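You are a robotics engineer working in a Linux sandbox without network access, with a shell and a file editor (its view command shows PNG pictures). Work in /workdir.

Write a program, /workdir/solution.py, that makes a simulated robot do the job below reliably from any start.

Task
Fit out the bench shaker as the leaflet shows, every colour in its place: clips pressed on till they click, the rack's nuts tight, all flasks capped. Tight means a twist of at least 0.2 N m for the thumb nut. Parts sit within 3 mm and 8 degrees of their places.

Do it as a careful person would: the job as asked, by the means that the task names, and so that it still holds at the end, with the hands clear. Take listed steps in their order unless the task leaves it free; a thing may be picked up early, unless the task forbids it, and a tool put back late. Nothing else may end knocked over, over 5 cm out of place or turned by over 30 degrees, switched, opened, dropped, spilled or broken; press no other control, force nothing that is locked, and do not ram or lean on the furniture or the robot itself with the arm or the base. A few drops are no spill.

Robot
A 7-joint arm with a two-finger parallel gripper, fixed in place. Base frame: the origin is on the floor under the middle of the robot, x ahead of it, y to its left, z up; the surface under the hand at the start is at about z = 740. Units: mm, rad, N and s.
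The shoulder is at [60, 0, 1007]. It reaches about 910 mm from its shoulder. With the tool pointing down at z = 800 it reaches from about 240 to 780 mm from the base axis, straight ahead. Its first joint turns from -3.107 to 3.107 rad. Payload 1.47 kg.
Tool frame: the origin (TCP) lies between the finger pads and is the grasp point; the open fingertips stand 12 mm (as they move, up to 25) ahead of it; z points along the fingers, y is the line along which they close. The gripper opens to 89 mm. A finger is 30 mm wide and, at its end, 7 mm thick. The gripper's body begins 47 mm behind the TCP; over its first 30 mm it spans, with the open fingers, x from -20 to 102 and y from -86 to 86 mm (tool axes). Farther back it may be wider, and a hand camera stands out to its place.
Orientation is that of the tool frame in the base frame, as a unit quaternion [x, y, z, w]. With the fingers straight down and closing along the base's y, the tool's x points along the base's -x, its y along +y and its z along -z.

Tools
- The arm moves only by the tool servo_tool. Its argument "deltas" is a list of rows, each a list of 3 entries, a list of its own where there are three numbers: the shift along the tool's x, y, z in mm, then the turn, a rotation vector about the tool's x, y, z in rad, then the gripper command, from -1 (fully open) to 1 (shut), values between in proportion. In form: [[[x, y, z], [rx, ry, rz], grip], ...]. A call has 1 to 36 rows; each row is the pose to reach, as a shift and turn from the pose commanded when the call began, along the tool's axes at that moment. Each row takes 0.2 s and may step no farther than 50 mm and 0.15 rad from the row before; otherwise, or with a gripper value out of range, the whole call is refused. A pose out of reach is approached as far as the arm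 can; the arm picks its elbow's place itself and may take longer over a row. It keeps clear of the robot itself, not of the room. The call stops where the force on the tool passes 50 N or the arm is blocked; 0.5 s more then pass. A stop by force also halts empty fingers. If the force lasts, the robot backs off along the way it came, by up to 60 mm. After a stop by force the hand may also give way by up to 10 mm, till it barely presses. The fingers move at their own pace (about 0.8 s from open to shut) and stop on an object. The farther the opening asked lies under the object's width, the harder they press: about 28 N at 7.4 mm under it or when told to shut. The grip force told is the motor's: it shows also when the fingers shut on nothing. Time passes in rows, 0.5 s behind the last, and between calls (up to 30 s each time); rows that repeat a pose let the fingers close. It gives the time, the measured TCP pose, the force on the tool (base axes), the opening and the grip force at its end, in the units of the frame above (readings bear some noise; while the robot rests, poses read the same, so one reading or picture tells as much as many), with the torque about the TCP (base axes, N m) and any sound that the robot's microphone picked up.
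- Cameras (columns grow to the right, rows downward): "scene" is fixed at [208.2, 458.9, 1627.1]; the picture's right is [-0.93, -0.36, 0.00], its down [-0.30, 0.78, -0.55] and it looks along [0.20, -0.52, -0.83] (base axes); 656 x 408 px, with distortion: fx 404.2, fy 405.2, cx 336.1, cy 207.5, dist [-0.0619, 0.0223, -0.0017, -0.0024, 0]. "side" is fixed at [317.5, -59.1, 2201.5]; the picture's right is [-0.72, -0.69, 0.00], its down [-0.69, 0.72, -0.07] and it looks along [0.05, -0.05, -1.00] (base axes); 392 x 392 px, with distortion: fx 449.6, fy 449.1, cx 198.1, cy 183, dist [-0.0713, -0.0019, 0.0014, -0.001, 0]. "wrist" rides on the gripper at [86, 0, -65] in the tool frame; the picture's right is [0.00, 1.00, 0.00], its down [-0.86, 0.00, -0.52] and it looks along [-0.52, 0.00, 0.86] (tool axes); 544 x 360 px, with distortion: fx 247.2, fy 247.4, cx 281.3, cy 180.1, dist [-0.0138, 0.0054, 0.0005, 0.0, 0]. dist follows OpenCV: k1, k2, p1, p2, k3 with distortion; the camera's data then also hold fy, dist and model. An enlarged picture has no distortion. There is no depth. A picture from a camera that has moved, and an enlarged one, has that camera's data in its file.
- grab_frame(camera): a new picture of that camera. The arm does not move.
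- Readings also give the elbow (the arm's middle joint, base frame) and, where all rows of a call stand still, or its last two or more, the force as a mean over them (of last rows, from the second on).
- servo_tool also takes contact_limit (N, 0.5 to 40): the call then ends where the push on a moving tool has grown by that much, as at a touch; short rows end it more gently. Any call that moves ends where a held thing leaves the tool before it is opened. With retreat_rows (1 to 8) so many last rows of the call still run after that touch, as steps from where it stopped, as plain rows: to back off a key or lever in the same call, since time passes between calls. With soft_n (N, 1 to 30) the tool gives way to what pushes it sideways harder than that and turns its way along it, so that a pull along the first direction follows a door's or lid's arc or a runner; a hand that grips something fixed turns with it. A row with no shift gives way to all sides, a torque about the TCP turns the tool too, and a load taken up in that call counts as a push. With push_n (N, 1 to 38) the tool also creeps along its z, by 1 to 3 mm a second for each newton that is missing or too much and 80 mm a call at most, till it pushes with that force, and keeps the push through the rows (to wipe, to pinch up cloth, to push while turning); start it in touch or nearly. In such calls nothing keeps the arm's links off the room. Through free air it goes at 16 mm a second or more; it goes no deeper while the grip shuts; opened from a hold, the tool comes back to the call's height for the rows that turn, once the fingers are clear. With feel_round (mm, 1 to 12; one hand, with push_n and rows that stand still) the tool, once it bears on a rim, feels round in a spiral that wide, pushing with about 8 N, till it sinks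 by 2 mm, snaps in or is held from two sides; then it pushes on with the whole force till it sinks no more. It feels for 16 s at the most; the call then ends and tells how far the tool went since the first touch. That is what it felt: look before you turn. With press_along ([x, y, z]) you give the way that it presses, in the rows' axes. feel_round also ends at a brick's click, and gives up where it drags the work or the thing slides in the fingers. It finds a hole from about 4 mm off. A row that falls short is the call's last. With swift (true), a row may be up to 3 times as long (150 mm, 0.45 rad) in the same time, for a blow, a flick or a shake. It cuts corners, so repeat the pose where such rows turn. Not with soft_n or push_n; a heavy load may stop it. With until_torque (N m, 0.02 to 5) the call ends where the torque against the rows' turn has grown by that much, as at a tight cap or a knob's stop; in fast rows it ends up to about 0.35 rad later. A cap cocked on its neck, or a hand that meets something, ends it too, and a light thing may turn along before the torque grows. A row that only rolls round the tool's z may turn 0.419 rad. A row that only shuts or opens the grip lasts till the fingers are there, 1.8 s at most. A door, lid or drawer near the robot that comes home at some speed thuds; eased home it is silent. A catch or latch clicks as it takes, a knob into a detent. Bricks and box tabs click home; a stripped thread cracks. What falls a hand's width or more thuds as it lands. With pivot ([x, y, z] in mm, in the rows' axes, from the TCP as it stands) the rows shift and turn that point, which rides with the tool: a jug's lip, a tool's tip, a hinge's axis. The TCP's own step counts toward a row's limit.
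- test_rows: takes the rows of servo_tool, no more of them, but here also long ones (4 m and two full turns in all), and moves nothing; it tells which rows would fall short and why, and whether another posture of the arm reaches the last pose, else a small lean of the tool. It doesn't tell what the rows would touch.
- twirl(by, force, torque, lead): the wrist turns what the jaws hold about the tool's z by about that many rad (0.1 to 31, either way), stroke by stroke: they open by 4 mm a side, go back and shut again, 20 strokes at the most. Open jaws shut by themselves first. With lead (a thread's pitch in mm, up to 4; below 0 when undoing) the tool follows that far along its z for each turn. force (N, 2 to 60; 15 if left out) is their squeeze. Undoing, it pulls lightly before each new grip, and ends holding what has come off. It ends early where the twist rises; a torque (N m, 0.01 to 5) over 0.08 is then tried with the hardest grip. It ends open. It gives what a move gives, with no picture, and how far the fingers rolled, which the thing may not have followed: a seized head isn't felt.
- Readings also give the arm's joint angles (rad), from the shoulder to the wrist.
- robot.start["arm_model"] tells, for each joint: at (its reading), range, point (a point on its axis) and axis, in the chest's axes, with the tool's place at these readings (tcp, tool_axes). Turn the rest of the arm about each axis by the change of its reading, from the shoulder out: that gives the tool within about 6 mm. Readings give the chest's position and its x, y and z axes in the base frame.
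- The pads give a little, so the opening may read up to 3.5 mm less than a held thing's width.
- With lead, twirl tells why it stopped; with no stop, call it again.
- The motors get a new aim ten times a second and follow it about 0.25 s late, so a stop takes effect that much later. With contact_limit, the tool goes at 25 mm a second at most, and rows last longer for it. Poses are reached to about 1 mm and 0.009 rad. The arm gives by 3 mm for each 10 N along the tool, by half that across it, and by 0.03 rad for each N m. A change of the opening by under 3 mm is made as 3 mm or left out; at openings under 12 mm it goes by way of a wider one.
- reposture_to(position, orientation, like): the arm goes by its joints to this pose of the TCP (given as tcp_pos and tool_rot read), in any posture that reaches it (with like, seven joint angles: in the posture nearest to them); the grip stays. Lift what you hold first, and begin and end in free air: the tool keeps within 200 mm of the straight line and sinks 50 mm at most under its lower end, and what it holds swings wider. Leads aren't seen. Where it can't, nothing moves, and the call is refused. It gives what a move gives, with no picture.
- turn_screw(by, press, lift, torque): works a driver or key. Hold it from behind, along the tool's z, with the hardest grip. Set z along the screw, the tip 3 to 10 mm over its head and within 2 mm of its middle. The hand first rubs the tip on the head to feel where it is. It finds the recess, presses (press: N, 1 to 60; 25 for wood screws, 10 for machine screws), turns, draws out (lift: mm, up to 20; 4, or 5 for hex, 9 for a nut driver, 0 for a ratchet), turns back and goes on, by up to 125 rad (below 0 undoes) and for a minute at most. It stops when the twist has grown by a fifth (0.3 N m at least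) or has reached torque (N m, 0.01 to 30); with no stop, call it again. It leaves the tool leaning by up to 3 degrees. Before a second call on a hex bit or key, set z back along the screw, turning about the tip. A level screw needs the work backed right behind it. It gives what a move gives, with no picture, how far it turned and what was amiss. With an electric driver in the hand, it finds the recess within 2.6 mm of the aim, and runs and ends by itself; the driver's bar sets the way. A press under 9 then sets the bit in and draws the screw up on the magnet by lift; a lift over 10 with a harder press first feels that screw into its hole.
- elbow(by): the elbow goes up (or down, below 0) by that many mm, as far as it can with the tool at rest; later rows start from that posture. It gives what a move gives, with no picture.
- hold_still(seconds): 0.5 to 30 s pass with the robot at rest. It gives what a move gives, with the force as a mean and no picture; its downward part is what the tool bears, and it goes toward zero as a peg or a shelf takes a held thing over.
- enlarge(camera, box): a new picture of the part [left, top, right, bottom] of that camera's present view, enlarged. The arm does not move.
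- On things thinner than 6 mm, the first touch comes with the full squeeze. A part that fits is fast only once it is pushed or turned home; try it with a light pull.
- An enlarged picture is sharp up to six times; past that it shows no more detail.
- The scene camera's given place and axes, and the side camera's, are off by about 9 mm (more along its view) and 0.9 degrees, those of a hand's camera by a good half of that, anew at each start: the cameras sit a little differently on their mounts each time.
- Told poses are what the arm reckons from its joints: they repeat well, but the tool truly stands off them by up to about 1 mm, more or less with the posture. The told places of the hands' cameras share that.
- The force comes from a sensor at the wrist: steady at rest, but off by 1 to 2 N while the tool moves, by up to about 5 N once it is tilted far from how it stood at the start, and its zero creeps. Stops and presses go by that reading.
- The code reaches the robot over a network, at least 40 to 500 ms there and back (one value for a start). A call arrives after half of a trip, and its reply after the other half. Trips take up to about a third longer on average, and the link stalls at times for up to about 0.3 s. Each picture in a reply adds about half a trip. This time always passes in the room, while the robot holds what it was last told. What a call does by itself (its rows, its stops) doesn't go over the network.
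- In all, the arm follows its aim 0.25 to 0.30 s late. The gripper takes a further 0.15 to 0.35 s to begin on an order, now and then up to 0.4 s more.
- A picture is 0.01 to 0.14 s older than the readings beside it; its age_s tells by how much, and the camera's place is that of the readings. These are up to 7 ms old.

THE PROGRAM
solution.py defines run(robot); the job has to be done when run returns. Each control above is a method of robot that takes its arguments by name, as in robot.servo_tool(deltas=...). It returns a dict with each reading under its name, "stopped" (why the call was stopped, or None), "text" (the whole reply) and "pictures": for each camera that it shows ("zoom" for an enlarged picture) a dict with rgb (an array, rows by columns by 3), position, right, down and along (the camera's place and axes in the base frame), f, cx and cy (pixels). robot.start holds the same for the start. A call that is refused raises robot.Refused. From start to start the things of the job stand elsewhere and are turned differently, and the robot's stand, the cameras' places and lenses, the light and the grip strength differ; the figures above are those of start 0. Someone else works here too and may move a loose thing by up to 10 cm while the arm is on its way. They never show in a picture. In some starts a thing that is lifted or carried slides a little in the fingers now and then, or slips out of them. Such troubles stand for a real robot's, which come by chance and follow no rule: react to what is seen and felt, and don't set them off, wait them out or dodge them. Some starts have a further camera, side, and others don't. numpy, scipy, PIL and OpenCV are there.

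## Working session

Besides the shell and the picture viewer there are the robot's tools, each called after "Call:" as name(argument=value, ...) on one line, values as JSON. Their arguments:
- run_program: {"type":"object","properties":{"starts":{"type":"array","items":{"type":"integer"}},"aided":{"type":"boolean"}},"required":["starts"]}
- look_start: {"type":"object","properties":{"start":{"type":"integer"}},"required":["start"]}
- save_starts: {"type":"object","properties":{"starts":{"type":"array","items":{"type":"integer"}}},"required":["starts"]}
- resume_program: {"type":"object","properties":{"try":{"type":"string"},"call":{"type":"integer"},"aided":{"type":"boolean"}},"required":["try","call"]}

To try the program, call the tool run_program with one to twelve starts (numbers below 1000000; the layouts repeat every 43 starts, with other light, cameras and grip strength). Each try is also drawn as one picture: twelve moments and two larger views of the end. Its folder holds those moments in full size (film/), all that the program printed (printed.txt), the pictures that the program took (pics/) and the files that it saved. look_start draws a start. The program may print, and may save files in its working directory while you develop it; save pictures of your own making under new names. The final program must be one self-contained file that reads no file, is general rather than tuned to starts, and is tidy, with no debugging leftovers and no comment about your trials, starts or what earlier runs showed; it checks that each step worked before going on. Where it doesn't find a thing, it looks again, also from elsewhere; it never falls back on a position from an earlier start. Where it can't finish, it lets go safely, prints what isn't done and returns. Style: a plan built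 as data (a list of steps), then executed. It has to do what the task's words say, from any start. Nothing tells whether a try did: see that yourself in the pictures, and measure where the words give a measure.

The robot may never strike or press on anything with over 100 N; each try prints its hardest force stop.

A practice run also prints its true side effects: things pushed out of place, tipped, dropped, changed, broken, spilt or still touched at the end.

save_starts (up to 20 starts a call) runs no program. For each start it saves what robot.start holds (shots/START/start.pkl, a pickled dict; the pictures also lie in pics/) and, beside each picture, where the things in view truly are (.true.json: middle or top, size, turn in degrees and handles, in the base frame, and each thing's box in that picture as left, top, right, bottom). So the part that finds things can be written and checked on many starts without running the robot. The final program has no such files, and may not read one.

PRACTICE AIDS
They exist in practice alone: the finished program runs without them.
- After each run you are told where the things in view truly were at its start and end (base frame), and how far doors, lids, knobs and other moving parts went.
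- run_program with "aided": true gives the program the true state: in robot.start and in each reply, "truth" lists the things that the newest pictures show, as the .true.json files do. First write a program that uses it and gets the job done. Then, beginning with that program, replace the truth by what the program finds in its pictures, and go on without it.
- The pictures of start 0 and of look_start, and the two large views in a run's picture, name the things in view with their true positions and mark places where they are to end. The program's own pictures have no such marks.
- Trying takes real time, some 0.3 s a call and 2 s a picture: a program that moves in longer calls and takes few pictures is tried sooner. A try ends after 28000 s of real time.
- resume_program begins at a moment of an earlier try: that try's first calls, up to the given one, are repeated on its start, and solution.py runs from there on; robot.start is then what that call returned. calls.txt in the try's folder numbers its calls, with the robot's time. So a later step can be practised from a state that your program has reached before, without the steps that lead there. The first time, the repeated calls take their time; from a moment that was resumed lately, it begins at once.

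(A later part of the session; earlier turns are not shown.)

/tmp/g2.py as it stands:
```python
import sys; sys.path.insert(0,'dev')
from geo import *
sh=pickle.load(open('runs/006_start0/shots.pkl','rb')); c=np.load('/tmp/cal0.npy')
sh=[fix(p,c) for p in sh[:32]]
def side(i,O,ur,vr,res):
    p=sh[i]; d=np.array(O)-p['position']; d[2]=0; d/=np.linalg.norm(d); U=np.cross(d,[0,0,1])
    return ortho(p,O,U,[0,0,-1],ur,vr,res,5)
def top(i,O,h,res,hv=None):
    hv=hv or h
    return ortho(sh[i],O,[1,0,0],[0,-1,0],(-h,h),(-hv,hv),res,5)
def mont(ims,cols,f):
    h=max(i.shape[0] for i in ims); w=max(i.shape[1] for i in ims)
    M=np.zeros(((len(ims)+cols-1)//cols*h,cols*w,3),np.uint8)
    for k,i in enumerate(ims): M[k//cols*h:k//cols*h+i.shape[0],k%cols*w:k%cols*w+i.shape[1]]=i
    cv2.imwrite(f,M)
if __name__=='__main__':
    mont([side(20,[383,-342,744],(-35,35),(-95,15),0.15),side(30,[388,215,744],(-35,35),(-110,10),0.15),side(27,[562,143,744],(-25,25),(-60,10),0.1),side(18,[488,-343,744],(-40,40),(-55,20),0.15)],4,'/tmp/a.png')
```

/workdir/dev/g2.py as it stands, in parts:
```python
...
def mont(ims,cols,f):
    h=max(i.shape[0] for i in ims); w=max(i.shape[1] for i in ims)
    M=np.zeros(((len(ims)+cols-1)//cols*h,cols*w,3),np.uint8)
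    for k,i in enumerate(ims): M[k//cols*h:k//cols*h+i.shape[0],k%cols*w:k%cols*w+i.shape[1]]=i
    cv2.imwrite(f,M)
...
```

```bash
cd /workdir; ls; ls dev dev/src runs; cat dev/base0.py; cat dev/ex5.py
```

```text
dev
mont.py
pics
runs
shots
solution.py
start0
dev:
base0.py
ex1.py
ex2.py
ex3.py
ex4.py
ex5.py
fit0.py
g2.py
geo.py
showshots.py
src

dev/src:

runs:
002_start1
005_start0
006_start0
007_start0
008_start0
009_start0
010_start10
010_start15
010_start26
010_start3
import numpy as np, pickle, cv2
from scipy.spatial.transform import Rotation as Rot
R0 = Rot.from_quat([0,1,0,0])
CAM = np.array([86.,0,-65])
def ori(yaw, pitch=0, roll=0):
    return Rot.from_rotvec([0,0,yaw])*R0*Rot.from_rotvec([0,pitch,0])*Rot.from_rotvec([roll,0,0])
def wrap(a): return (a+np.pi)%(2*np.pi)-np.pi
class Arm:
    def __init__(s, robot):
        s.robot=robot; s.take(robot.start); s.g=-1; s.shots=[]; s.pic=robot.start['pictures'].get('wrist') or robot.grab_frame(camera='wrist')['pictures']['wrist']
    def take(s,r):
        s.r=r; s.p=np.array(r['tcp_pos'],float); s.R=Rot.from_quat(r['tool_rot']); s.q=np.array(r['joint angles'])
        return r
    def yaw(s):
        y=s.R.apply([0,1,0]); return np.arctan2(-y[0],y[1])
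    def go(s,p,yaw=None,pitch=0,roll=0,g=None,step=45,**kw):
        p=np.array(p,float)
        if g is not None: s.g=g
        y0=s.yaw()
        if yaw is None: yaw=y0
        az=lambda p: np.arctan2(p[1],p[0]-60)
        psi0=(y0-az(s.p))%(2*np.pi); psi0+=2*np.pi*np.round((np.pi-s.q[6]-psi0)/(2*np.pi))
        psi1=(yaw-az(p))%(2*np.pi)
        dy=psi1-psi0+az(p)-az(s.p)
        t0=(ori(y0).inv()*s.R).as_rotvec(); t1=(ori(0).inv()*ori(0,pitch,roll)).as_rotvec()
        n=int(max(np.ceil(np.linalg.norm(p-s.p)/step),np.ceil((abs(dy)+np.linalg.norm(t1-t0))/0.14),1))
        way=[(s.p+(p-s.p)*k/n, ori(y0+dy*k/n)*Rot.from_rotvec(t0+(t1-t0)*k/n)) for k in range(1,n+1)]
        m=int(np.ceil(n/20)); 
        for ch in np.array_split(np.arange(n),m):
            P,R=(s.p,s.R) if ch[0]==0 else way[ch[0]-1]
            rows=[[list(R.inv().apply(way[k][0]-P)),list((R.inv()*way[k][1]).as_rotvec()),s.g] for k in ch]
            r=s.take(s.robot.servo_tool(deltas=rows,**kw))
            if r['stopped']: print('STOP',r['stopped']); break
        print('go',np.round(p,1),'err',np.round(s.p-p,1),np.round((s.R*ori(yaw,pitch,roll).inv()).as_rotvec(),4),'q',s.q,'F',r['contact_force'],'op',r['opening'])
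        return r
    def grip(s,w,rows=1):
        s.g=float(np.clip(1-2*w/88.8,-1,1)) if w is not None else 1
        return s.take(s.robot.servo_tool(deltas=[[[0,0,0],[0,0,0],s.g]]*rows))
    def view(s,target,dist,yaw,elev,off=0.0):
        """camera sees the target `elev` rad from straight down, `off` rad under its axis"""
        pitch=elev-off-np.radians(31)
        R=ori(yaw,-pitch)
        d=np.array([np.cos(yaw)*np.sin(elev),np.sin(yaw)*np.sin(elev),-np.cos(elev)])
        s.go(np.array(target)-d*dist-R.apply(CAM),yaw,-pitch)
    def zoom(s,target,half,tag=''):
        t=s.R.inv().apply(np.array(target)-s.p)-CAM
        a=np.radians(31); c=np.array([t[1],-np.cos(a)*t[0]-np.sin(a)*t[2],-np.sin(a)*t[0]+np.cos(a)*t[2]])
        f=s.pic['f']; u=s.pic['cx']+f*c[0]/c[2]; v=s.pic['cy']+f*c[1]/c[2]; h=max(f*half/c[2],30)
        h=min(h,180); w=h*544/360
        u=np.clip(u,w,544-w); v=np.clip(v,h,360-h)
        r=s.robot.enlarge(camera='wrist',box=[int(u-w),int(v-h),int(u+w),int(v+h)])
        p=r['pictures']['zoom']; p['tag']=tag; p['target']=target; p['tcp']=s.p; p['rot']=s.R.as_quat(); p['q']=s.q; s.shots.append(p); return p
    def frame(s,tag='',camera='wrist'):
        p=s.robot.grab_frame(camera=camera)['pictures'][camera]; p['tag']=tag; p['tcp']=s.p; p['rot']=s.R.as_quat(); p['q']=s.q; s.shots.append(p); return p
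    def fixed(s,target,half,camera='scene',tag=''):
        c=s.robot.start['pictures'][camera]; d=np.array(target)-c['position']; z=d@c['along']
        u=c['cx']+c['f']*(d@c['right'])/z; v=c['cy']+c['f']*(d@c['down'])/z; H,W=c['rgb'].shape[:2]
        h=c['f']*half/z; w=h*W/H; u=np.clip(u,w,W-w); v=np.clip(v,h,H-h)
        p=s.robot.enlarge(camera=camera,box=[int(u-w),int(v-h),int(u+w),int(v+h)])['pictures']['zoom']
        p['tag']=tag; p['tcp']=s.p; p['rot']=s.R.as_quat(); p['q']=s.q; p['opening']=s.r['opening']; s.shots.append(p); return p
    def save(s): pickle.dump(s.shots,open('shots.pkl','wb'))
    def rel(s,d,rv=(0,0,0),n=1,tag='',**kw):
        d=s.R.inv().apply(d); rv=s.R.inv().apply(rv)
        r=s.take(s.robot.servo_tool(deltas=[[list(d*k/n),list(rv*k/n),s.g] for k in range(1,n+1)],**kw)); s.say(tag,r); return r
    def say(s,tag,r):
        s.take(r); ex=[l for l in r['text'].split('\n') if l.split(':')[0] not in ('time_s','tcp_pos','tool_rot','contact_force','moment','opening','finger_force','joint angles','elbow','chest position','chest axes','mean force',"joints allow a turn about the tool's z of")]
        print(tag,'t',r['time_s'],r['tcp_pos'],'F',r.get('mean force',r['contact_force']),'M',r['moment'],'op',r['opening'],r['finger_force'],'q7',r['joint angles'][6],ex,[k for k in r if k not in s.robot.start and k not in ('mean force',"joints allow a turn about the tool's z of")])
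    def truth(s,name):
        r=s.robot.grab_frame(camera='side')
        print([(t['name'],t['centre'],t['yaw'],t['tilt'],t['foot_top_z']) for t in r.get('truth',[]) if name in t['name']])
def reach_ok(p,R,lim=632):
    z=R.apply([0,0,1]); d=np.array([60,0,1007.])-(np.array(p)-247*z); ax=d@z; return np.hypot(ax,np.sqrt(max(d@d-ax*ax,0))-76)<lim
def run(robot):
    import time
    a=Arm(robot); D=np.radians; S=np.array([60.,0])
    import builtins; 
    T={}
    for t in robot.start['truth']: T.setdefault(t['name'],[]).append(t)
    yb=D(45*round(T['shaker tube rack'][0]['yaw']/45)); U=np.array([np.cos(yb),np.sin(yb)]); V=np.array([-U[1],U[0]])
    az=lambda p: np.arctan2(p[1],p[0]-60)
    e=lambda y: np.array([np.cos(y),np.sin(y)])
    def box(tag,b=[90,0,454,240]):
        r=robot.enlarge(camera='wrist',box=b); p=r['pictures']['zoom']; p['tag']=tag; p['tcp']=a.p; p['rot']=a.R.as_quat(); p['q']=a.q; p['truth']=r.get('truth'); a.shots.append(p); return p
    C=np.array(T['pink culture tube'][0]['centre'][:2])+60*U-315*V
    a.go([*a.p[:2],1130])
    a.go([*(S+340*e(D(10))),1130],D(30)); a.frame('wide')
    if yb==0:
        print(robot.test_rows(deltas=[[[0,0,100],[0,0,0],-1],[[-600,0,100],[0,0,0],-1],[[0,0,0],[0,0,1.5],-1],[[0,0,0],[0,0,0],-1]]))
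        print(robot.test_rows(deltas=[[[0,0,100],[0,0,0],-1]]))
    for psi,pitch,z,back in [(40,-15,985,70),(110,20,990,-30),(180,25,1000,0),(180,0,930,0),(250,0,970,20),(320,-15,985,70)]:
        yaw=az(C)+D(psi); a.go([*(C-30*U-back*e(yaw)),z],yaw,D(pitch)); a.frame('cal')
    yaw=yb-D(30); yaw=az(C)-D(20); a.go([*(C-120*U+20*V),1040],yaw,D(-15)); a.frame('leaf'); a.zoom([*(C+200*U-90*V),800],110,'leaf')
    def hover(t,w,h,yaw,half):
        c=np.array([*t['centre'][:2],t['foot_top_z'][1]])
        for pitch,y in [(0,yaw)]+[(D(k),az(c)+np.pi) for k in (10,20,30,40,50,58)]:
            R=ori(y,pitch); p=c+[0,0,h]-R.apply([0,0,22])
            if reach_ok(p,R) and reach_ok(p+[0,0,60],R): break
        a.go([*a.p[:2],max(a.p[2],p[2]+30,885)],a.yaw(),a.pitch,g=1-2*w/88.8) if a.p[2]<880 else None
        a.go([*p[:2],max(p[2],885)],y,pitch,g=1-2*w/88.8); a.pitch=pitch
        if p[2]<885: a.go(p,y,pitch)
        q=a.zoom(c-[0,0,10],half,'hover '+t['name']); q['thing']=t; q['opening']=w
    for side in (-1,1):
        c=C-60*U+side*315*V; r=np.linalg.norm(c-S); c=S+(c-S)*min(1,600/r)
        a.go([*a.p[:2],1010] if np.linalg.norm(a.p[:2]-S)<600 else [*(S+550*e(az(a.p))),1010],a.yaw())
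        for psi in (270,90):
            yaw=az(c)+D(psi); a.go([*(c-64*e(yaw)),1010],yaw); box('tray')
        a.pitch=0
        if side<0:
            f=[np.array(T[k+' taped flask'][0]['centre'][:2]) for k in ('yellow','green','red','blue')]
            for i,yw in ((0,90),(1,180),(3,180)):
                hover(dict(name='clip',centre=list((f[i]+f[(i+1)%4])/2),foot_top_z=[744,771]),72,75,yb+D(yw),55)
            hover(T['green slip cap'][0],44,70,yb+D(150),35)
            for k in ('yellow','red'): hover(T[k+' taped flask'][0],40,30,yb+D(150),50)
        else:
            hover(T['shaker tube rack'][0],44,90,yb+D(180),130)
            for k in ('white','black','purple'): hover(T[k+' culture tube'][0],36,30,yb+D(90),30)
            for t in T['thumb nut']: hover(t,40,45,yb+D(270),35)
            hover(T['red slip cap'][0],44,60,yb+D(270),35)
    a.shots[0]['truth']=robot.start['truth']; a.shots[0]['bench']=(C,yb)
    a.save()
```

```bash
cd /workdir; cat dev/geo.py dev/fit0.py dev/g2.py dev/showshots.py; cat /tmp/c2.py
```

```text
import numpy as np, cv2, pickle
from scipy.spatial.transform import Rotation as Rot
def proj(p,X):
    d=np.asarray(X,float)-p['position']; z=d@p['along']; x=d@p['right']/z; y=d@p['down']/z
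    if 'dist' in p and p['dist'] is not None:
        k1,k2,p1,p2,k3=p['dist']; r2=x*x+y*y; g=1+r2*(k1+r2*(k2+r2*k3))
        x,y=x*g+2*p1*x*y+p2*(r2+2*x*x), y*g+p1*(r2+2*y*y)+2*p2*x*y
    return np.stack([p['cx']+p['f']*x,p['cy']+p.get('fy',p['f'])*y],-1)
def ortho(p,O,U,V,ur,vr,res,grid=10,gam=0.7):
    u=np.arange(ur[0],ur[1],res); v=np.arange(vr[0],vr[1],res)
    X=np.array(O,float)+u[None,:,None]*np.array(U,float)+v[:,None,None]*np.array(V,float)
    m=proj(p,X).astype(np.float32)
    im=cv2.remap(p['rgb'][:,:,::-1].copy(),m[...,0],m[...,1],cv2.INTER_CUBIC)
    im=(255*(im/255.)**gam).astype(np.uint8)
    if grid:
        o=im.copy()
        for g in np.arange(np.ceil(ur[0]/grid)*grid,ur[1],grid):
            x=int(round((g-ur[0])/res)); cv2.line(o,(x,0),(x,im.shape[0]),(0,255,255),1); cv2.putText(im,'%g'%g,(x+1,10),0,0.35,(0,0,255),1)
        for g in np.arange(np.ceil(vr[0]/grid)*grid,vr[1],grid):
            y=int(round((g-vr[0])/res)); cv2.line(o,(0,y),(im.shape[1],y),(0,255,255),1); cv2.putText(im,'%g'%g,(0,y-1),0,0.35,(0,0,255),1)
        im=cv2.addWeighted(im,0.75,o,0.25,0)
    return im
def ray(p,uv):
    uv=np.asarray(uv,float); x=(uv[...,0]-p['cx'])/p['f']; y=(uv[...,1]-p['cy'])/p.get('fy',p['f'])
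    if p.get('dist') is not None:
        k1,k2,p1,p2,k3=p['dist']; x0,y0=x,y
        for _ in range(5):
            r2=x*x+y*y; g=1+r2*(k1+r2*(k2+r2*k3))
            x,y=(x0-2*p1*x*y-p2*(r2+2*x*x))/g,(y0-p1*(r2+2*y*y)-2*p2*x*y)/g
    return x[...,None]*p['right']+y[...,None]*p['down']+p['along']
def onz(p,uv,z):
    d=ray(p,uv); return p['position']+d*((z-p['position'][2])/d[...,2])[...,None]
def fix(p,c):
    A=np.stack([p['right'],p['down'],p['along']],1); q=dict(p)
    q['position']=p['position']+A@c[:3]; B=A@Rot.from_rotvec(c[3:6]).as_matrix()
    q['right'],q['down'],q['along']=B.T; return q
import numpy as np, cv2
from geo import *
from scipy.ndimage import gaussian_filter1d
M=5
def arc(c,r,n=None):
    n=n or int(np.clip(2*np.pi*r/3,12,24))
    a=(np.arange(n*M)+.5).reshape(n,M)*2*np.pi/(n*M)
    e=np.stack([np.cos(a),np.sin(a),0*a],-1)
    return np.array(c,float)+r*e, np.stack([-np.sin(a),np.cos(a),0*a],-1), e[:,M//2]
def seg(a,b,n):
    a=np.array(a,float); b=np.array(b,float); t=(np.arange(n*M)+.5).reshape(n,M,1)/(n*M)
    return a+(b-a)*t, np.broadcast_to((b-a)/np.linalg.norm(b-a),(n,M,3))
def peaks(p,pts,tan,reach,sig=0.9):
    uv=proj(p,pts); t=proj(p,pts+0.05*tan)-uv; t/=np.linalg.norm(t,axis=-1,keepdims=True)
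    n=np.stack([t[...,1],-t[...,0]],-1)
    s=np.arange(-reach-3,reach+3.01,0.5)
    q=(uv[:,:,None]+n[:,:,None]*s[:,None]).astype(np.float32).reshape(-1,len(s),2)
    im=p['rgb'].astype(np.float32)
    v=cv2.remap(im,q[...,0],q[...,1],cv2.INTER_LINEAR,borderMode=cv2.BORDER_REPLICATE).reshape(len(pts),M,len(s),3).mean(1)
    g=gaussian_filter1d(v,sig*2,axis=1,order=1,mode='nearest')*2
    e=np.sqrt((g**2).mean(-1))
    H,W=im.shape[:2]; c=uv[:,M//2]; inside=(c[:,0]>3)&(c[:,0]<W-4)&(c[:,1]>3)&(c[:,1]<H-4)
    a,b,d=e[:,:-2],e[:,1:-1],e[:,2:]
    ok=(b>a)&(b>=d)&(abs(s[1:-1])<=reach)&inside[:,None]
    off=s[1:-1]+0.25*(a-d)/np.minimum(a-2*b+d,-1e-9)
    return uv,n,off,np.where(ok,b,0)
def measure(p,pts,tan,reach,tol,sig=0.9,floor=0.8):
    uv,n,off,e=peaks(p,pts,tan,reach,sig)
    sc=np.where(e>floor,e/(e+3),0)*np.exp(-0.5*(np.where(e>0,off,0)/tol)**2)
    k=sc.argmax(1); i=np.arange(len(k))
    ok=sc[i,k]>0.02
    d=np.where(ok,off[i,k],0); w=np.where(ok,e[i,k]/(e[i,k]+3),0)
    return uv.mean(1)+n.mean(1)*d[:,None], n.mean(1), w
import sys; sys.path.insert(0,'dev')
from geo import *


def side(i,O,ur,vr,res):
    p=sh[i]; d=np.array(O)-p['position']; d[2]=0; d/=np.linalg.norm(d); U=np.cross(d,[0,0,1])
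    return ortho(p,O,U,[0,0,-1],ur,vr,res,5)
def top(i,O,h,res,hv=None):
    hv=hv or h
    return ortho(sh[i],O,[1,0,0],[0,-1,0],(-h,h),(-hv,hv),res,5)
def mont(ims,cols,f):
    h=max(i.shape[0] for i in ims); w=max(i.shape[1] for i in ims)
    M=np.zeros(((len(ims)+cols-1)//cols*h,cols*w,3),np.uint8)
    for k,i in enumerate(ims): M[k//cols*h:k//cols*h+i.shape[0],k%cols*w:k%cols*w+i.shape[1]]=i
    cv2.imwrite(f,M)
if __name__=='__main__':
    mont([side(20,[383,-342,744],(-35,35),(-95,15),0.15),side(30,[388,215,744],(-35,35),(-110,10),0.15),side(27,[562,143,744],(-25,25),(-60,10),0.1),side(18,[488,-343,744],(-40,40),(-55,20),0.15)],4,'/tmp/a.png')
import sys,pickle,cv2,numpy as np
sh=pickle.load(open(sys.argv[1],'rb')); idx=eval(sys.argv[2]); cols=int(sys.argv[3]); sc=float(sys.argv[4]); gam=float(sys.argv[5]) if len(sys.argv)>5 else 1
ims=[]
for i in idx:
    if i>=len(sh): break
    p=sh[i]; im=p['rgb'][:,:,::-1]
    if p['down'][2]>0: im=im[::-1,::-1]
    im=(255*(im/255.)**gam).astype(np.uint8)
    im=cv2.resize(im,None,fx=sc,fy=sc,interpolation=cv2.INTER_CUBIC).copy()
    cv2.putText(im,f"{i} {p.get('tag','')}",(3,12),0,0.45,(0,255,255),1); ims.append(im)
h=max(i.shape[0] for i in ims); w=max(i.shape[1] for i in ims)
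M=np.zeros(((len(ims)+cols-1)//cols*h,cols*w,3),np.uint8)
for k,i in enumerate(ims): M[k//cols*h:k//cols*h+i.shape[0],k%cols*w:k%cols*w+i.shape[1]]=i
cv2.imwrite('/tmp/a.png',M); print(len(sh))
import sys; sys.path.insert(0,'dev')
from fit0 import *
from scipy.optimize import least_squares
np.set_printoptions(suppress=True,linewidth=160)
sh=pickle.load(open('runs/007_start0/shots.pkl','rb'))[:23]+[p for p in pickle.load(open('runs/006_start0/shots.pkl','rb'))[:14] if 'dist' not in p]; c=np.load('/tmp/cal0.npy')
names='x y z yaw hu hv su pitch sh tu tv th thick rs rt'.split()
g0=np.array([560,-100,812.5,0,82.5,152,-42.7,77,7,50,91,24,4,5,4.])
def model(g,eye,masks=None):
    x,y,z,yaw,hu,hv,su,pitch,sh_,tu,tv,th,thick,rs,rt=g
    R=Rot.from_rotvec([0,0,yaw]); e=R.inv().apply(eye-[x,y,z]); P=[];T=[];V=[]
    for k in range(4):
        cc=np.array([su,(k-1.5)*pitch,sh_])
        for r,dz in ((rs,-1.5),(rs-1.5,0)):
            p,t,n=arc(cc+[0,0,dz],r); P.append(p);T.append(t)
            d=e-cc; d/=np.linalg.norm(d); V.append((n@d+d[2]>0.1) if dz else np.ones(len(p),bool))
    for s in (-1,1):
        cc=np.array([tu,s*tv,th]); p,t,n=arc(cc,rt-1.1); P.append(p);T.append(t);V.append(np.ones(len(p),bool))
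    for s in (-1,1):
        dz=-thick if s*e[0]>hu else 0
        p,t=seg([s*hu,-hv+5,dz],[s*hu,hv-5,dz],24); P.append(p);T.append(t);V.append(np.ones(24,bool))
        dz=-thick if s*e[1]>hv else 0
        p,t=seg([-hu+5,s*hv,dz],[hu-5,s*hv,dz],16); P.append(p);T.append(t);V.append(np.ones(16,bool))
    A=R.as_matrix()
    return np.concatenate(P)@A.T+[x,y,z],np.concatenate(T)@A.T,np.concatenate(V)
x=np.r_[c,g0]; D=np.zeros((len(sh),6))
def world(p,d):
    q=dict(p); R=Rot.from_rotvec(d[3:]); q['position']=p['tcp']+R.apply(p['position']-p['tcp'])+d[:3]
    for k in ('right','down','along'): q[k]=R.apply(p[k])
    return q
for it,tol in enumerate([4,3,2,1.2,1,0.8,0.8]):
    obs=[]
    for p,d in zip(sh,D):
        q=fix(world(p,d),x[:6]); P,T,V=model(x[6:],q['position']); mm=p['f']/250
        uv,n,w=measure(q,P,T,int(tol*2.5*max(1,mm*.6))+1,tol*max(1,mm*.6)); w=w*V
        sm=np.arange(len(w))<120; w[sm]*=np.clip(mm-0.9,0.05,1); obs.append((uv,n,w))
    def rv(i,x,d):
        q=fix(world(sh[i],d),x[:6]); P,T,V=model(x[6:],q['position']); uv,n,w=obs[i]
        return np.r_[((proj(q,P).mean(1)-uv)*n).sum(1)*w/0.3, d[:3]/0.5,d[3:]/0.0015]
    # joint GN
    N=len(x)+6*len(sh); 
    for _ in range(2):
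        H=np.zeros((N,N)); b=np.zeros(N); tot=[]
        for i in range(len(sh)):
            r=rv(i,x,D[i]); idx=np.r_[np.arange(len(x)),len(x)+6*i+np.arange(6)]; v=np.r_[x,D[i]]
            J=np.stack([(rv(i,(v+1e-5*e)[:-6],(v+1e-5*e)[-6:])-r)/1e-5 for e in np.eye(len(v))],1)
            w=1/(1+(r/1.5)**2); w[-6:]=1
            H[np.ix_(idx,idx)]+=J.T@(J*w[:,None]); b[idx]+=J.T@(w*r); tot.append(np.median(abs(r[:-6][obs[i][2]>0.1])))
        s=np.linalg.solve(H+1e-6*np.eye(N),-b); x=x+s[:len(x)]; D=D+s[len(x):].reshape(-1,6)
print(x[:6].round(4),dict(zip(names,x[6:].round(3).tolist())), np.round(tot,2))
print(np.sqrt(np.diag(np.linalg.inv(H)))[:21].round(3))
for p,d in zip(sh,D): print(p['tag'],p['tcp'],p['q'],d[:3].round(2),(d[3:]*1000).round(1))
np.save('/tmp/cal1.npy',x[:6])
```

```bash
cd /workdir; python3 dev/showshots.py runs/010_start26/shots.pkl "range(0,12)" 3 1 0.8; cp /tmp/a.png /tmp/a1.png;  python3 dev/showshots.py runs/010_start26/shots.pkl "range(12,27)" 4 0.8 0.8; cp /tmp/a.png /tmp/a2.png
```

```text
26
26
```

View /tmp/a1.png

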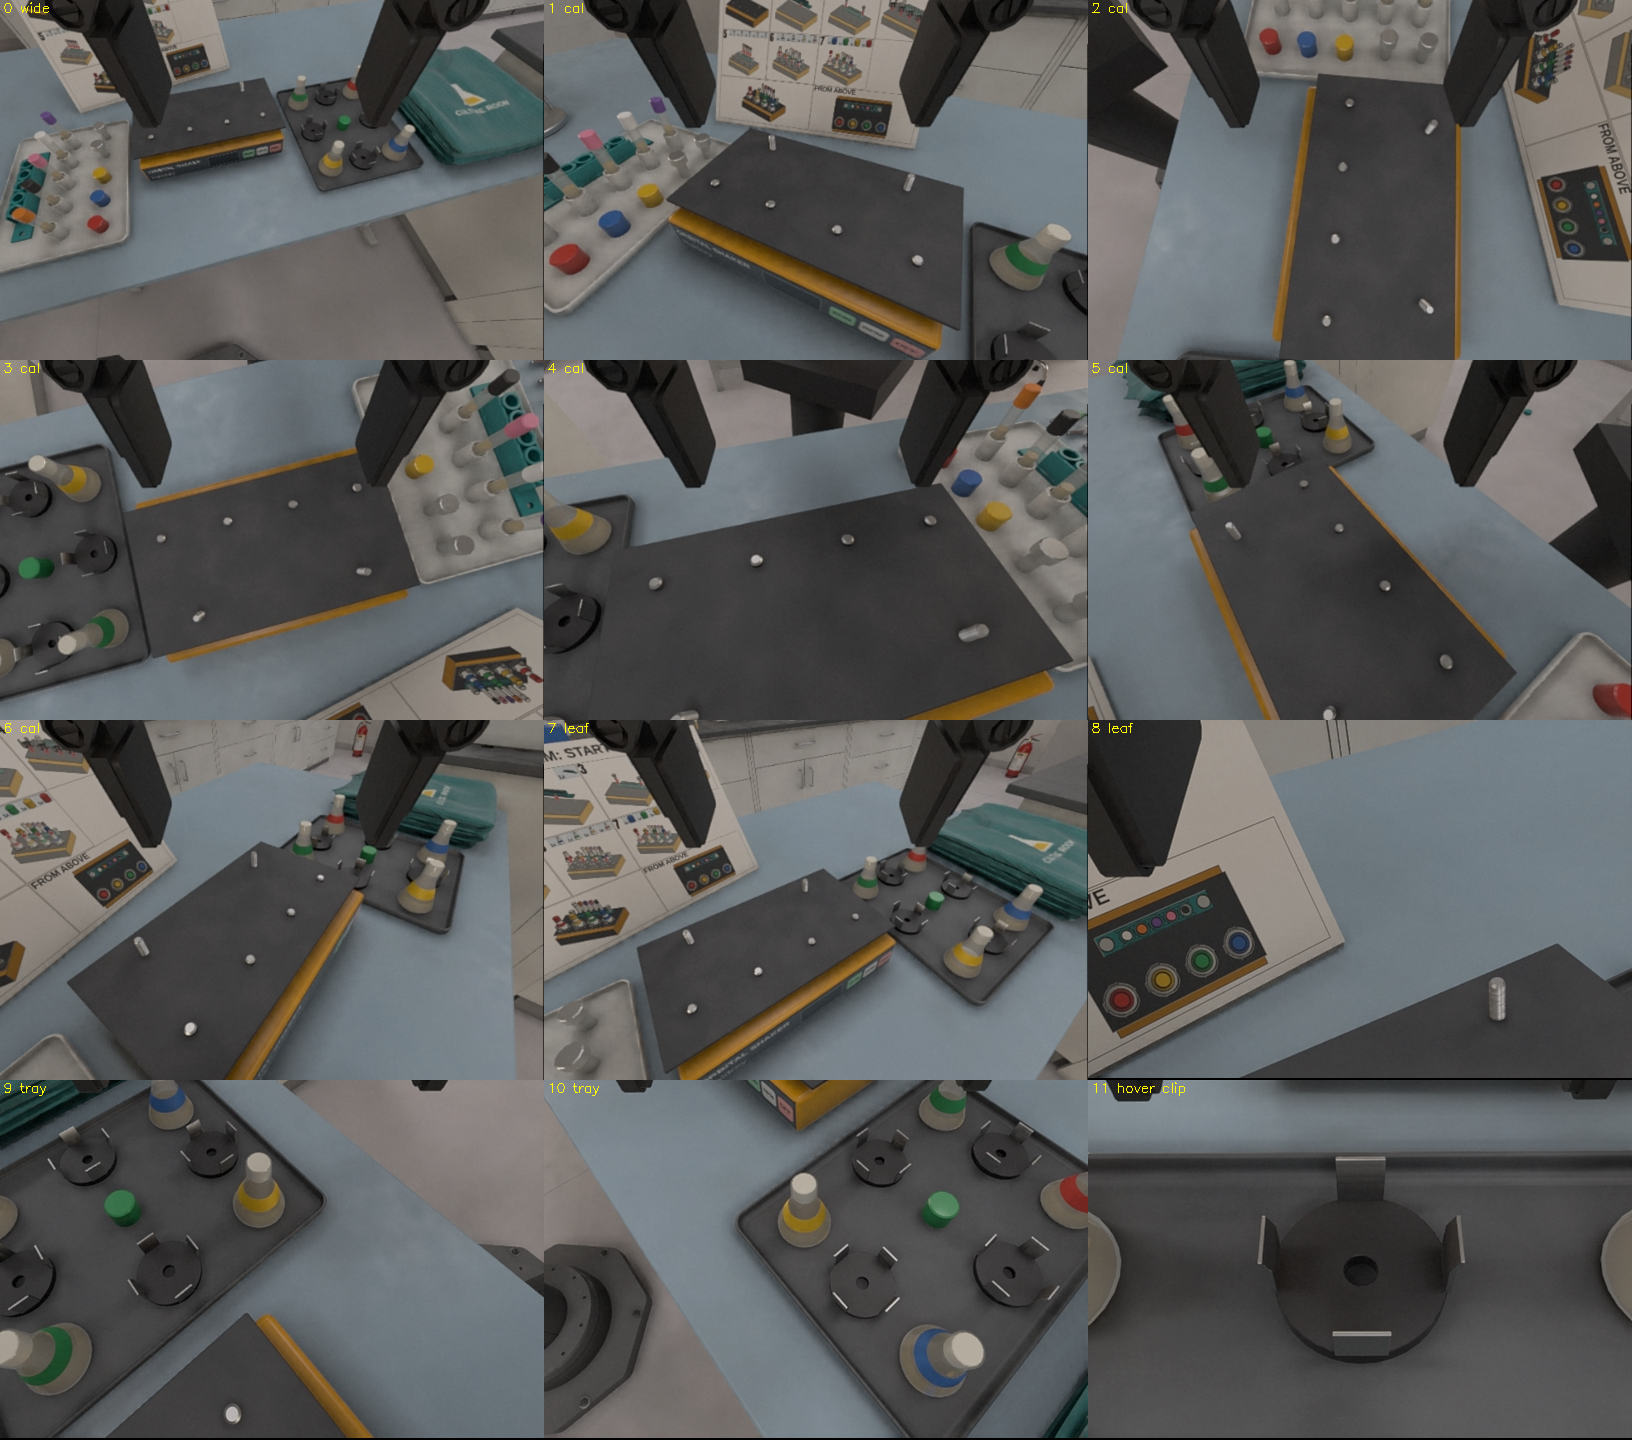

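View /tmp/a2.png

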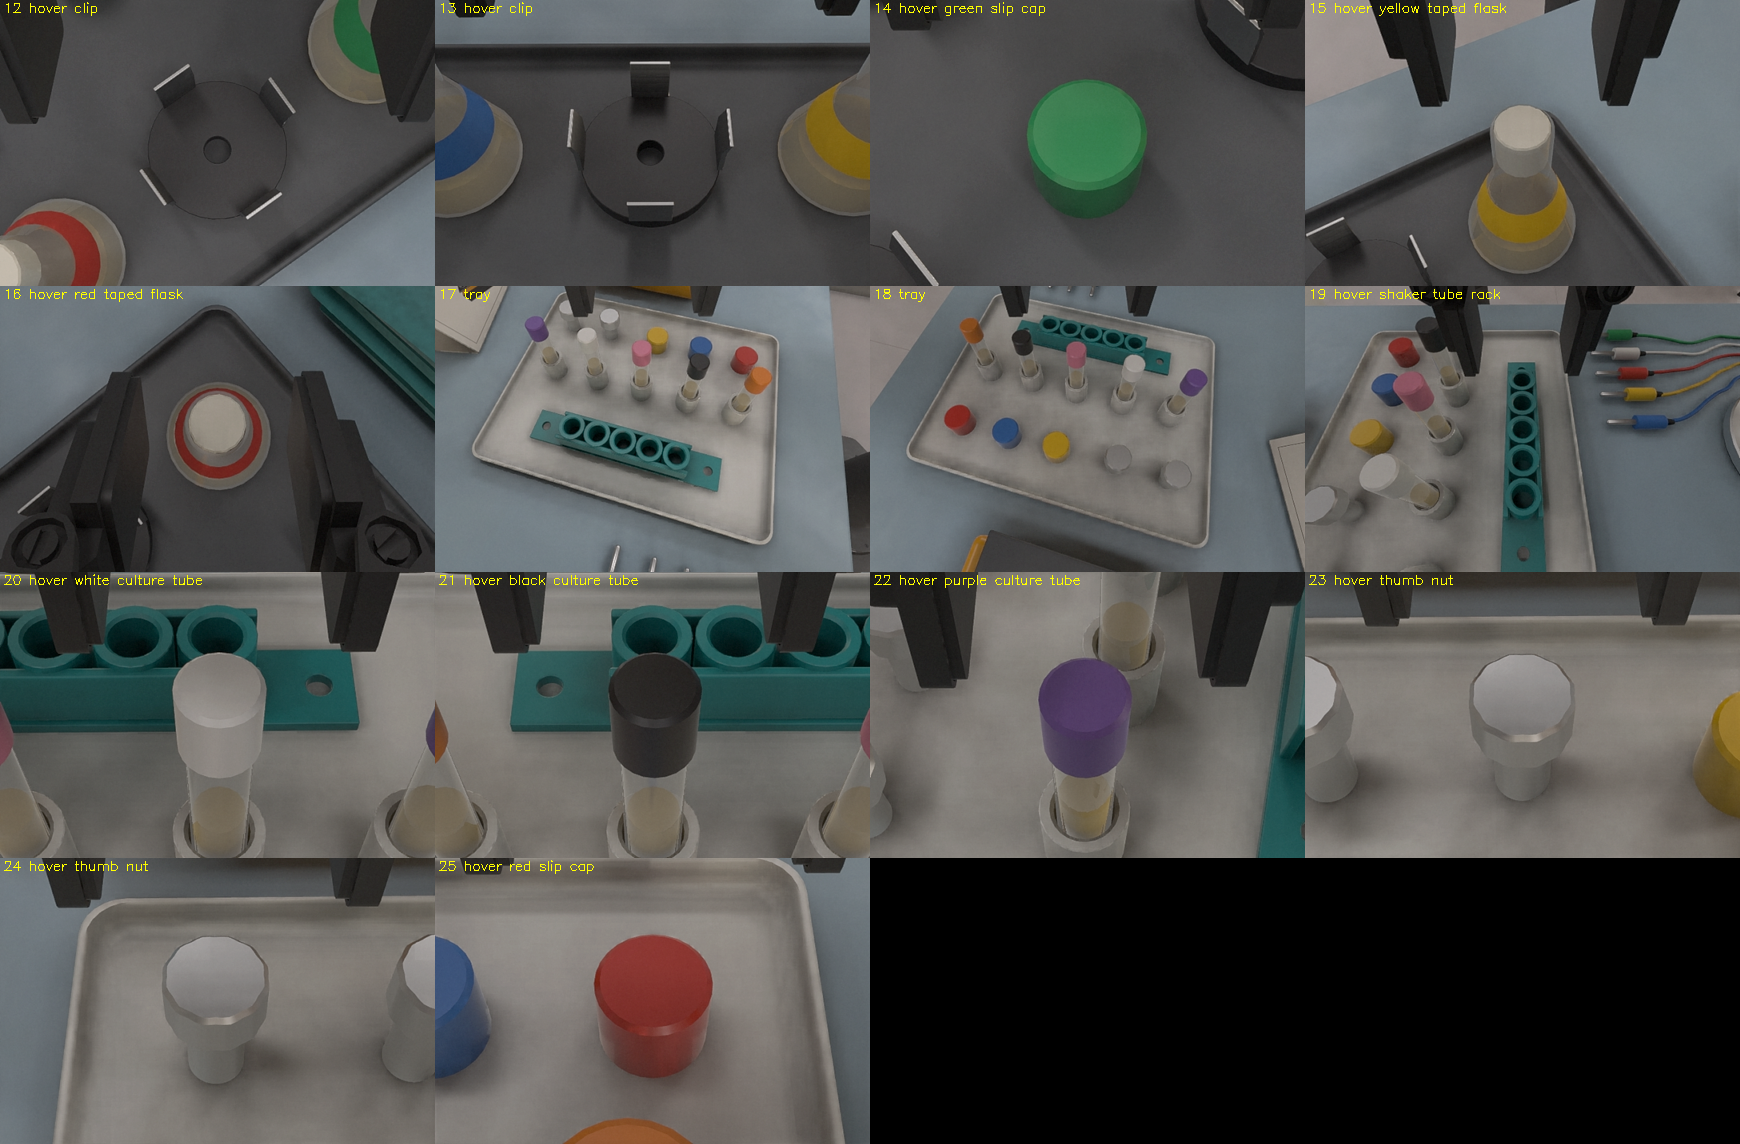

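```bash
cd /workdir; cat > /tmp/s.py <<'E'
import pickle,cv2,numpy as np,sys
sys.path.insert(0,'dev')
from g2 import mont
ims=[]
for s in (10,3,15):
    sh=pickle.load(open(f'runs/010_start{s}/shots.pkl','rb'))
    for i in (0,1,3,8,9,12,17,23):
        im=sh[i]['rgb'][:,:,::-1]
        if sh[i]['down'][2]>0: im=im[::-1,::-1]
        ims.append(cv2.resize(im,None,fx=.8,fy=.8,interpolation=cv2.INTER_AREA))
mont(ims,4,'/tmp/a.png')
E
python3 /tmp/s.py; grep -v '^go' runs/010_start*/printed.txt | cut -c1-600 | head -20
```

```text
runs/010_start10/printed.txt:{'stopped': None, 'text': 'would fall short: row 2, 3 (row 2: the arm is stretched; short by 263.0 mm and 0.0 rad; another posture of the arm reaches the last pose)', 'would fall short': 'row 2, 3 (row 2: the arm is stretched; short by 263.0 mm and 0.0 rad; another posture of the arm reaches the last pose)', 'truth': [{'name': 'shaker tube rack', 'centre': [444.0, 177.0, 760.0], 'size': [212.0, 34.0, 33.0], 'yaw': 1.0, 'tilt': 0, 'foot_top_z': [744.0, 777.0]}, {'name': 'white culture tube', 'centre': [502.0, 106.0, 794.0], 'size': [19.0, 19.0, 100.0], 'yaw': -89.0,
runs/010_start10/printed.txt:{'stopped': None, 'text': 'every row is in reach', 'every row is in reach': '', 'truth': [{'name': 'shaker tube rack', 'centre': [444.0, 177.0, 760.0], 'size': [212.0, 34.0, 33.0], 'yaw': 1.0, 'tilt': 0, 'foot_top_z': [744.0, 777.0]}, {'name': 'white culture tube', 'centre': [502.0, 106.0, 794.0], 'size': [19.0, 19.0, 100.0], 'yaw': -89.0, 'tilt': 0, 'foot_top_z': [744.0, 844.0]}, {'name': 'orange culture tube', 'centre': [334.0, 102.0, 794.0], 'size': [19.0, 19.0, 100.0], 'yaw': -89.0, 'tilt': 0, 'foot_top_z': [744.0, 844.0]}, {'name': 'purple culture tube', 'cent
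runs/010_start15/printed.txt:{'stopped': None, 'text': 'would fall short: row 2, 3 (row 2: the arm is stretched; short by 263.0 mm and 0.0 rad; another posture of the arm reaches the last pose)', 'would fall short': 'row 2, 3 (row 2: the arm is stretched; short by 263.0 mm and 0.0 rad; another posture of the arm reaches the last pose)', 'truth': [{'name': 'shaker tube rack', 'centre': [500.0, 187.0, 760.0], 'size': [212.0, 34.0, 33.0], 'yaw': 0.0, 'tilt': 0, 'foot_top_z': [744.0, 777.0]}, {'name': 'white culture tube', 'centre': [556.0, 115.0, 794.0], 'size': [19.0, 19.0, 100.0], 'yaw': -90.0,
runs/010_start15/printed.txt:{'stopped': None, 'text': 'every row is in reach', 'every row is in reach': '', 'truth': [{'name': 'shaker tube rack', 'centre': [500.0, 187.0, 760.0], 'size': [212.0, 34.0, 33.0], 'yaw': 0.0, 'tilt': 0, 'foot_top_z': [744.0, 777.0]}, {'name': 'white culture tube', 'centre': [556.0, 115.0, 794.0], 'size': [19.0, 19.0, 100.0], 'yaw': -90.0, 'tilt': 0, 'foot_top_z': [744.0, 844.0]}, {'name': 'orange culture tube', 'centre': [388.0, 115.0, 794.0], 'size': [19.0, 19.0, 100.0], 'yaw': -90.0, 'tilt': 0, 'foot_top_z': [744.0, 844.0]}, {'name': 'purple culture tube', 'cent
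```

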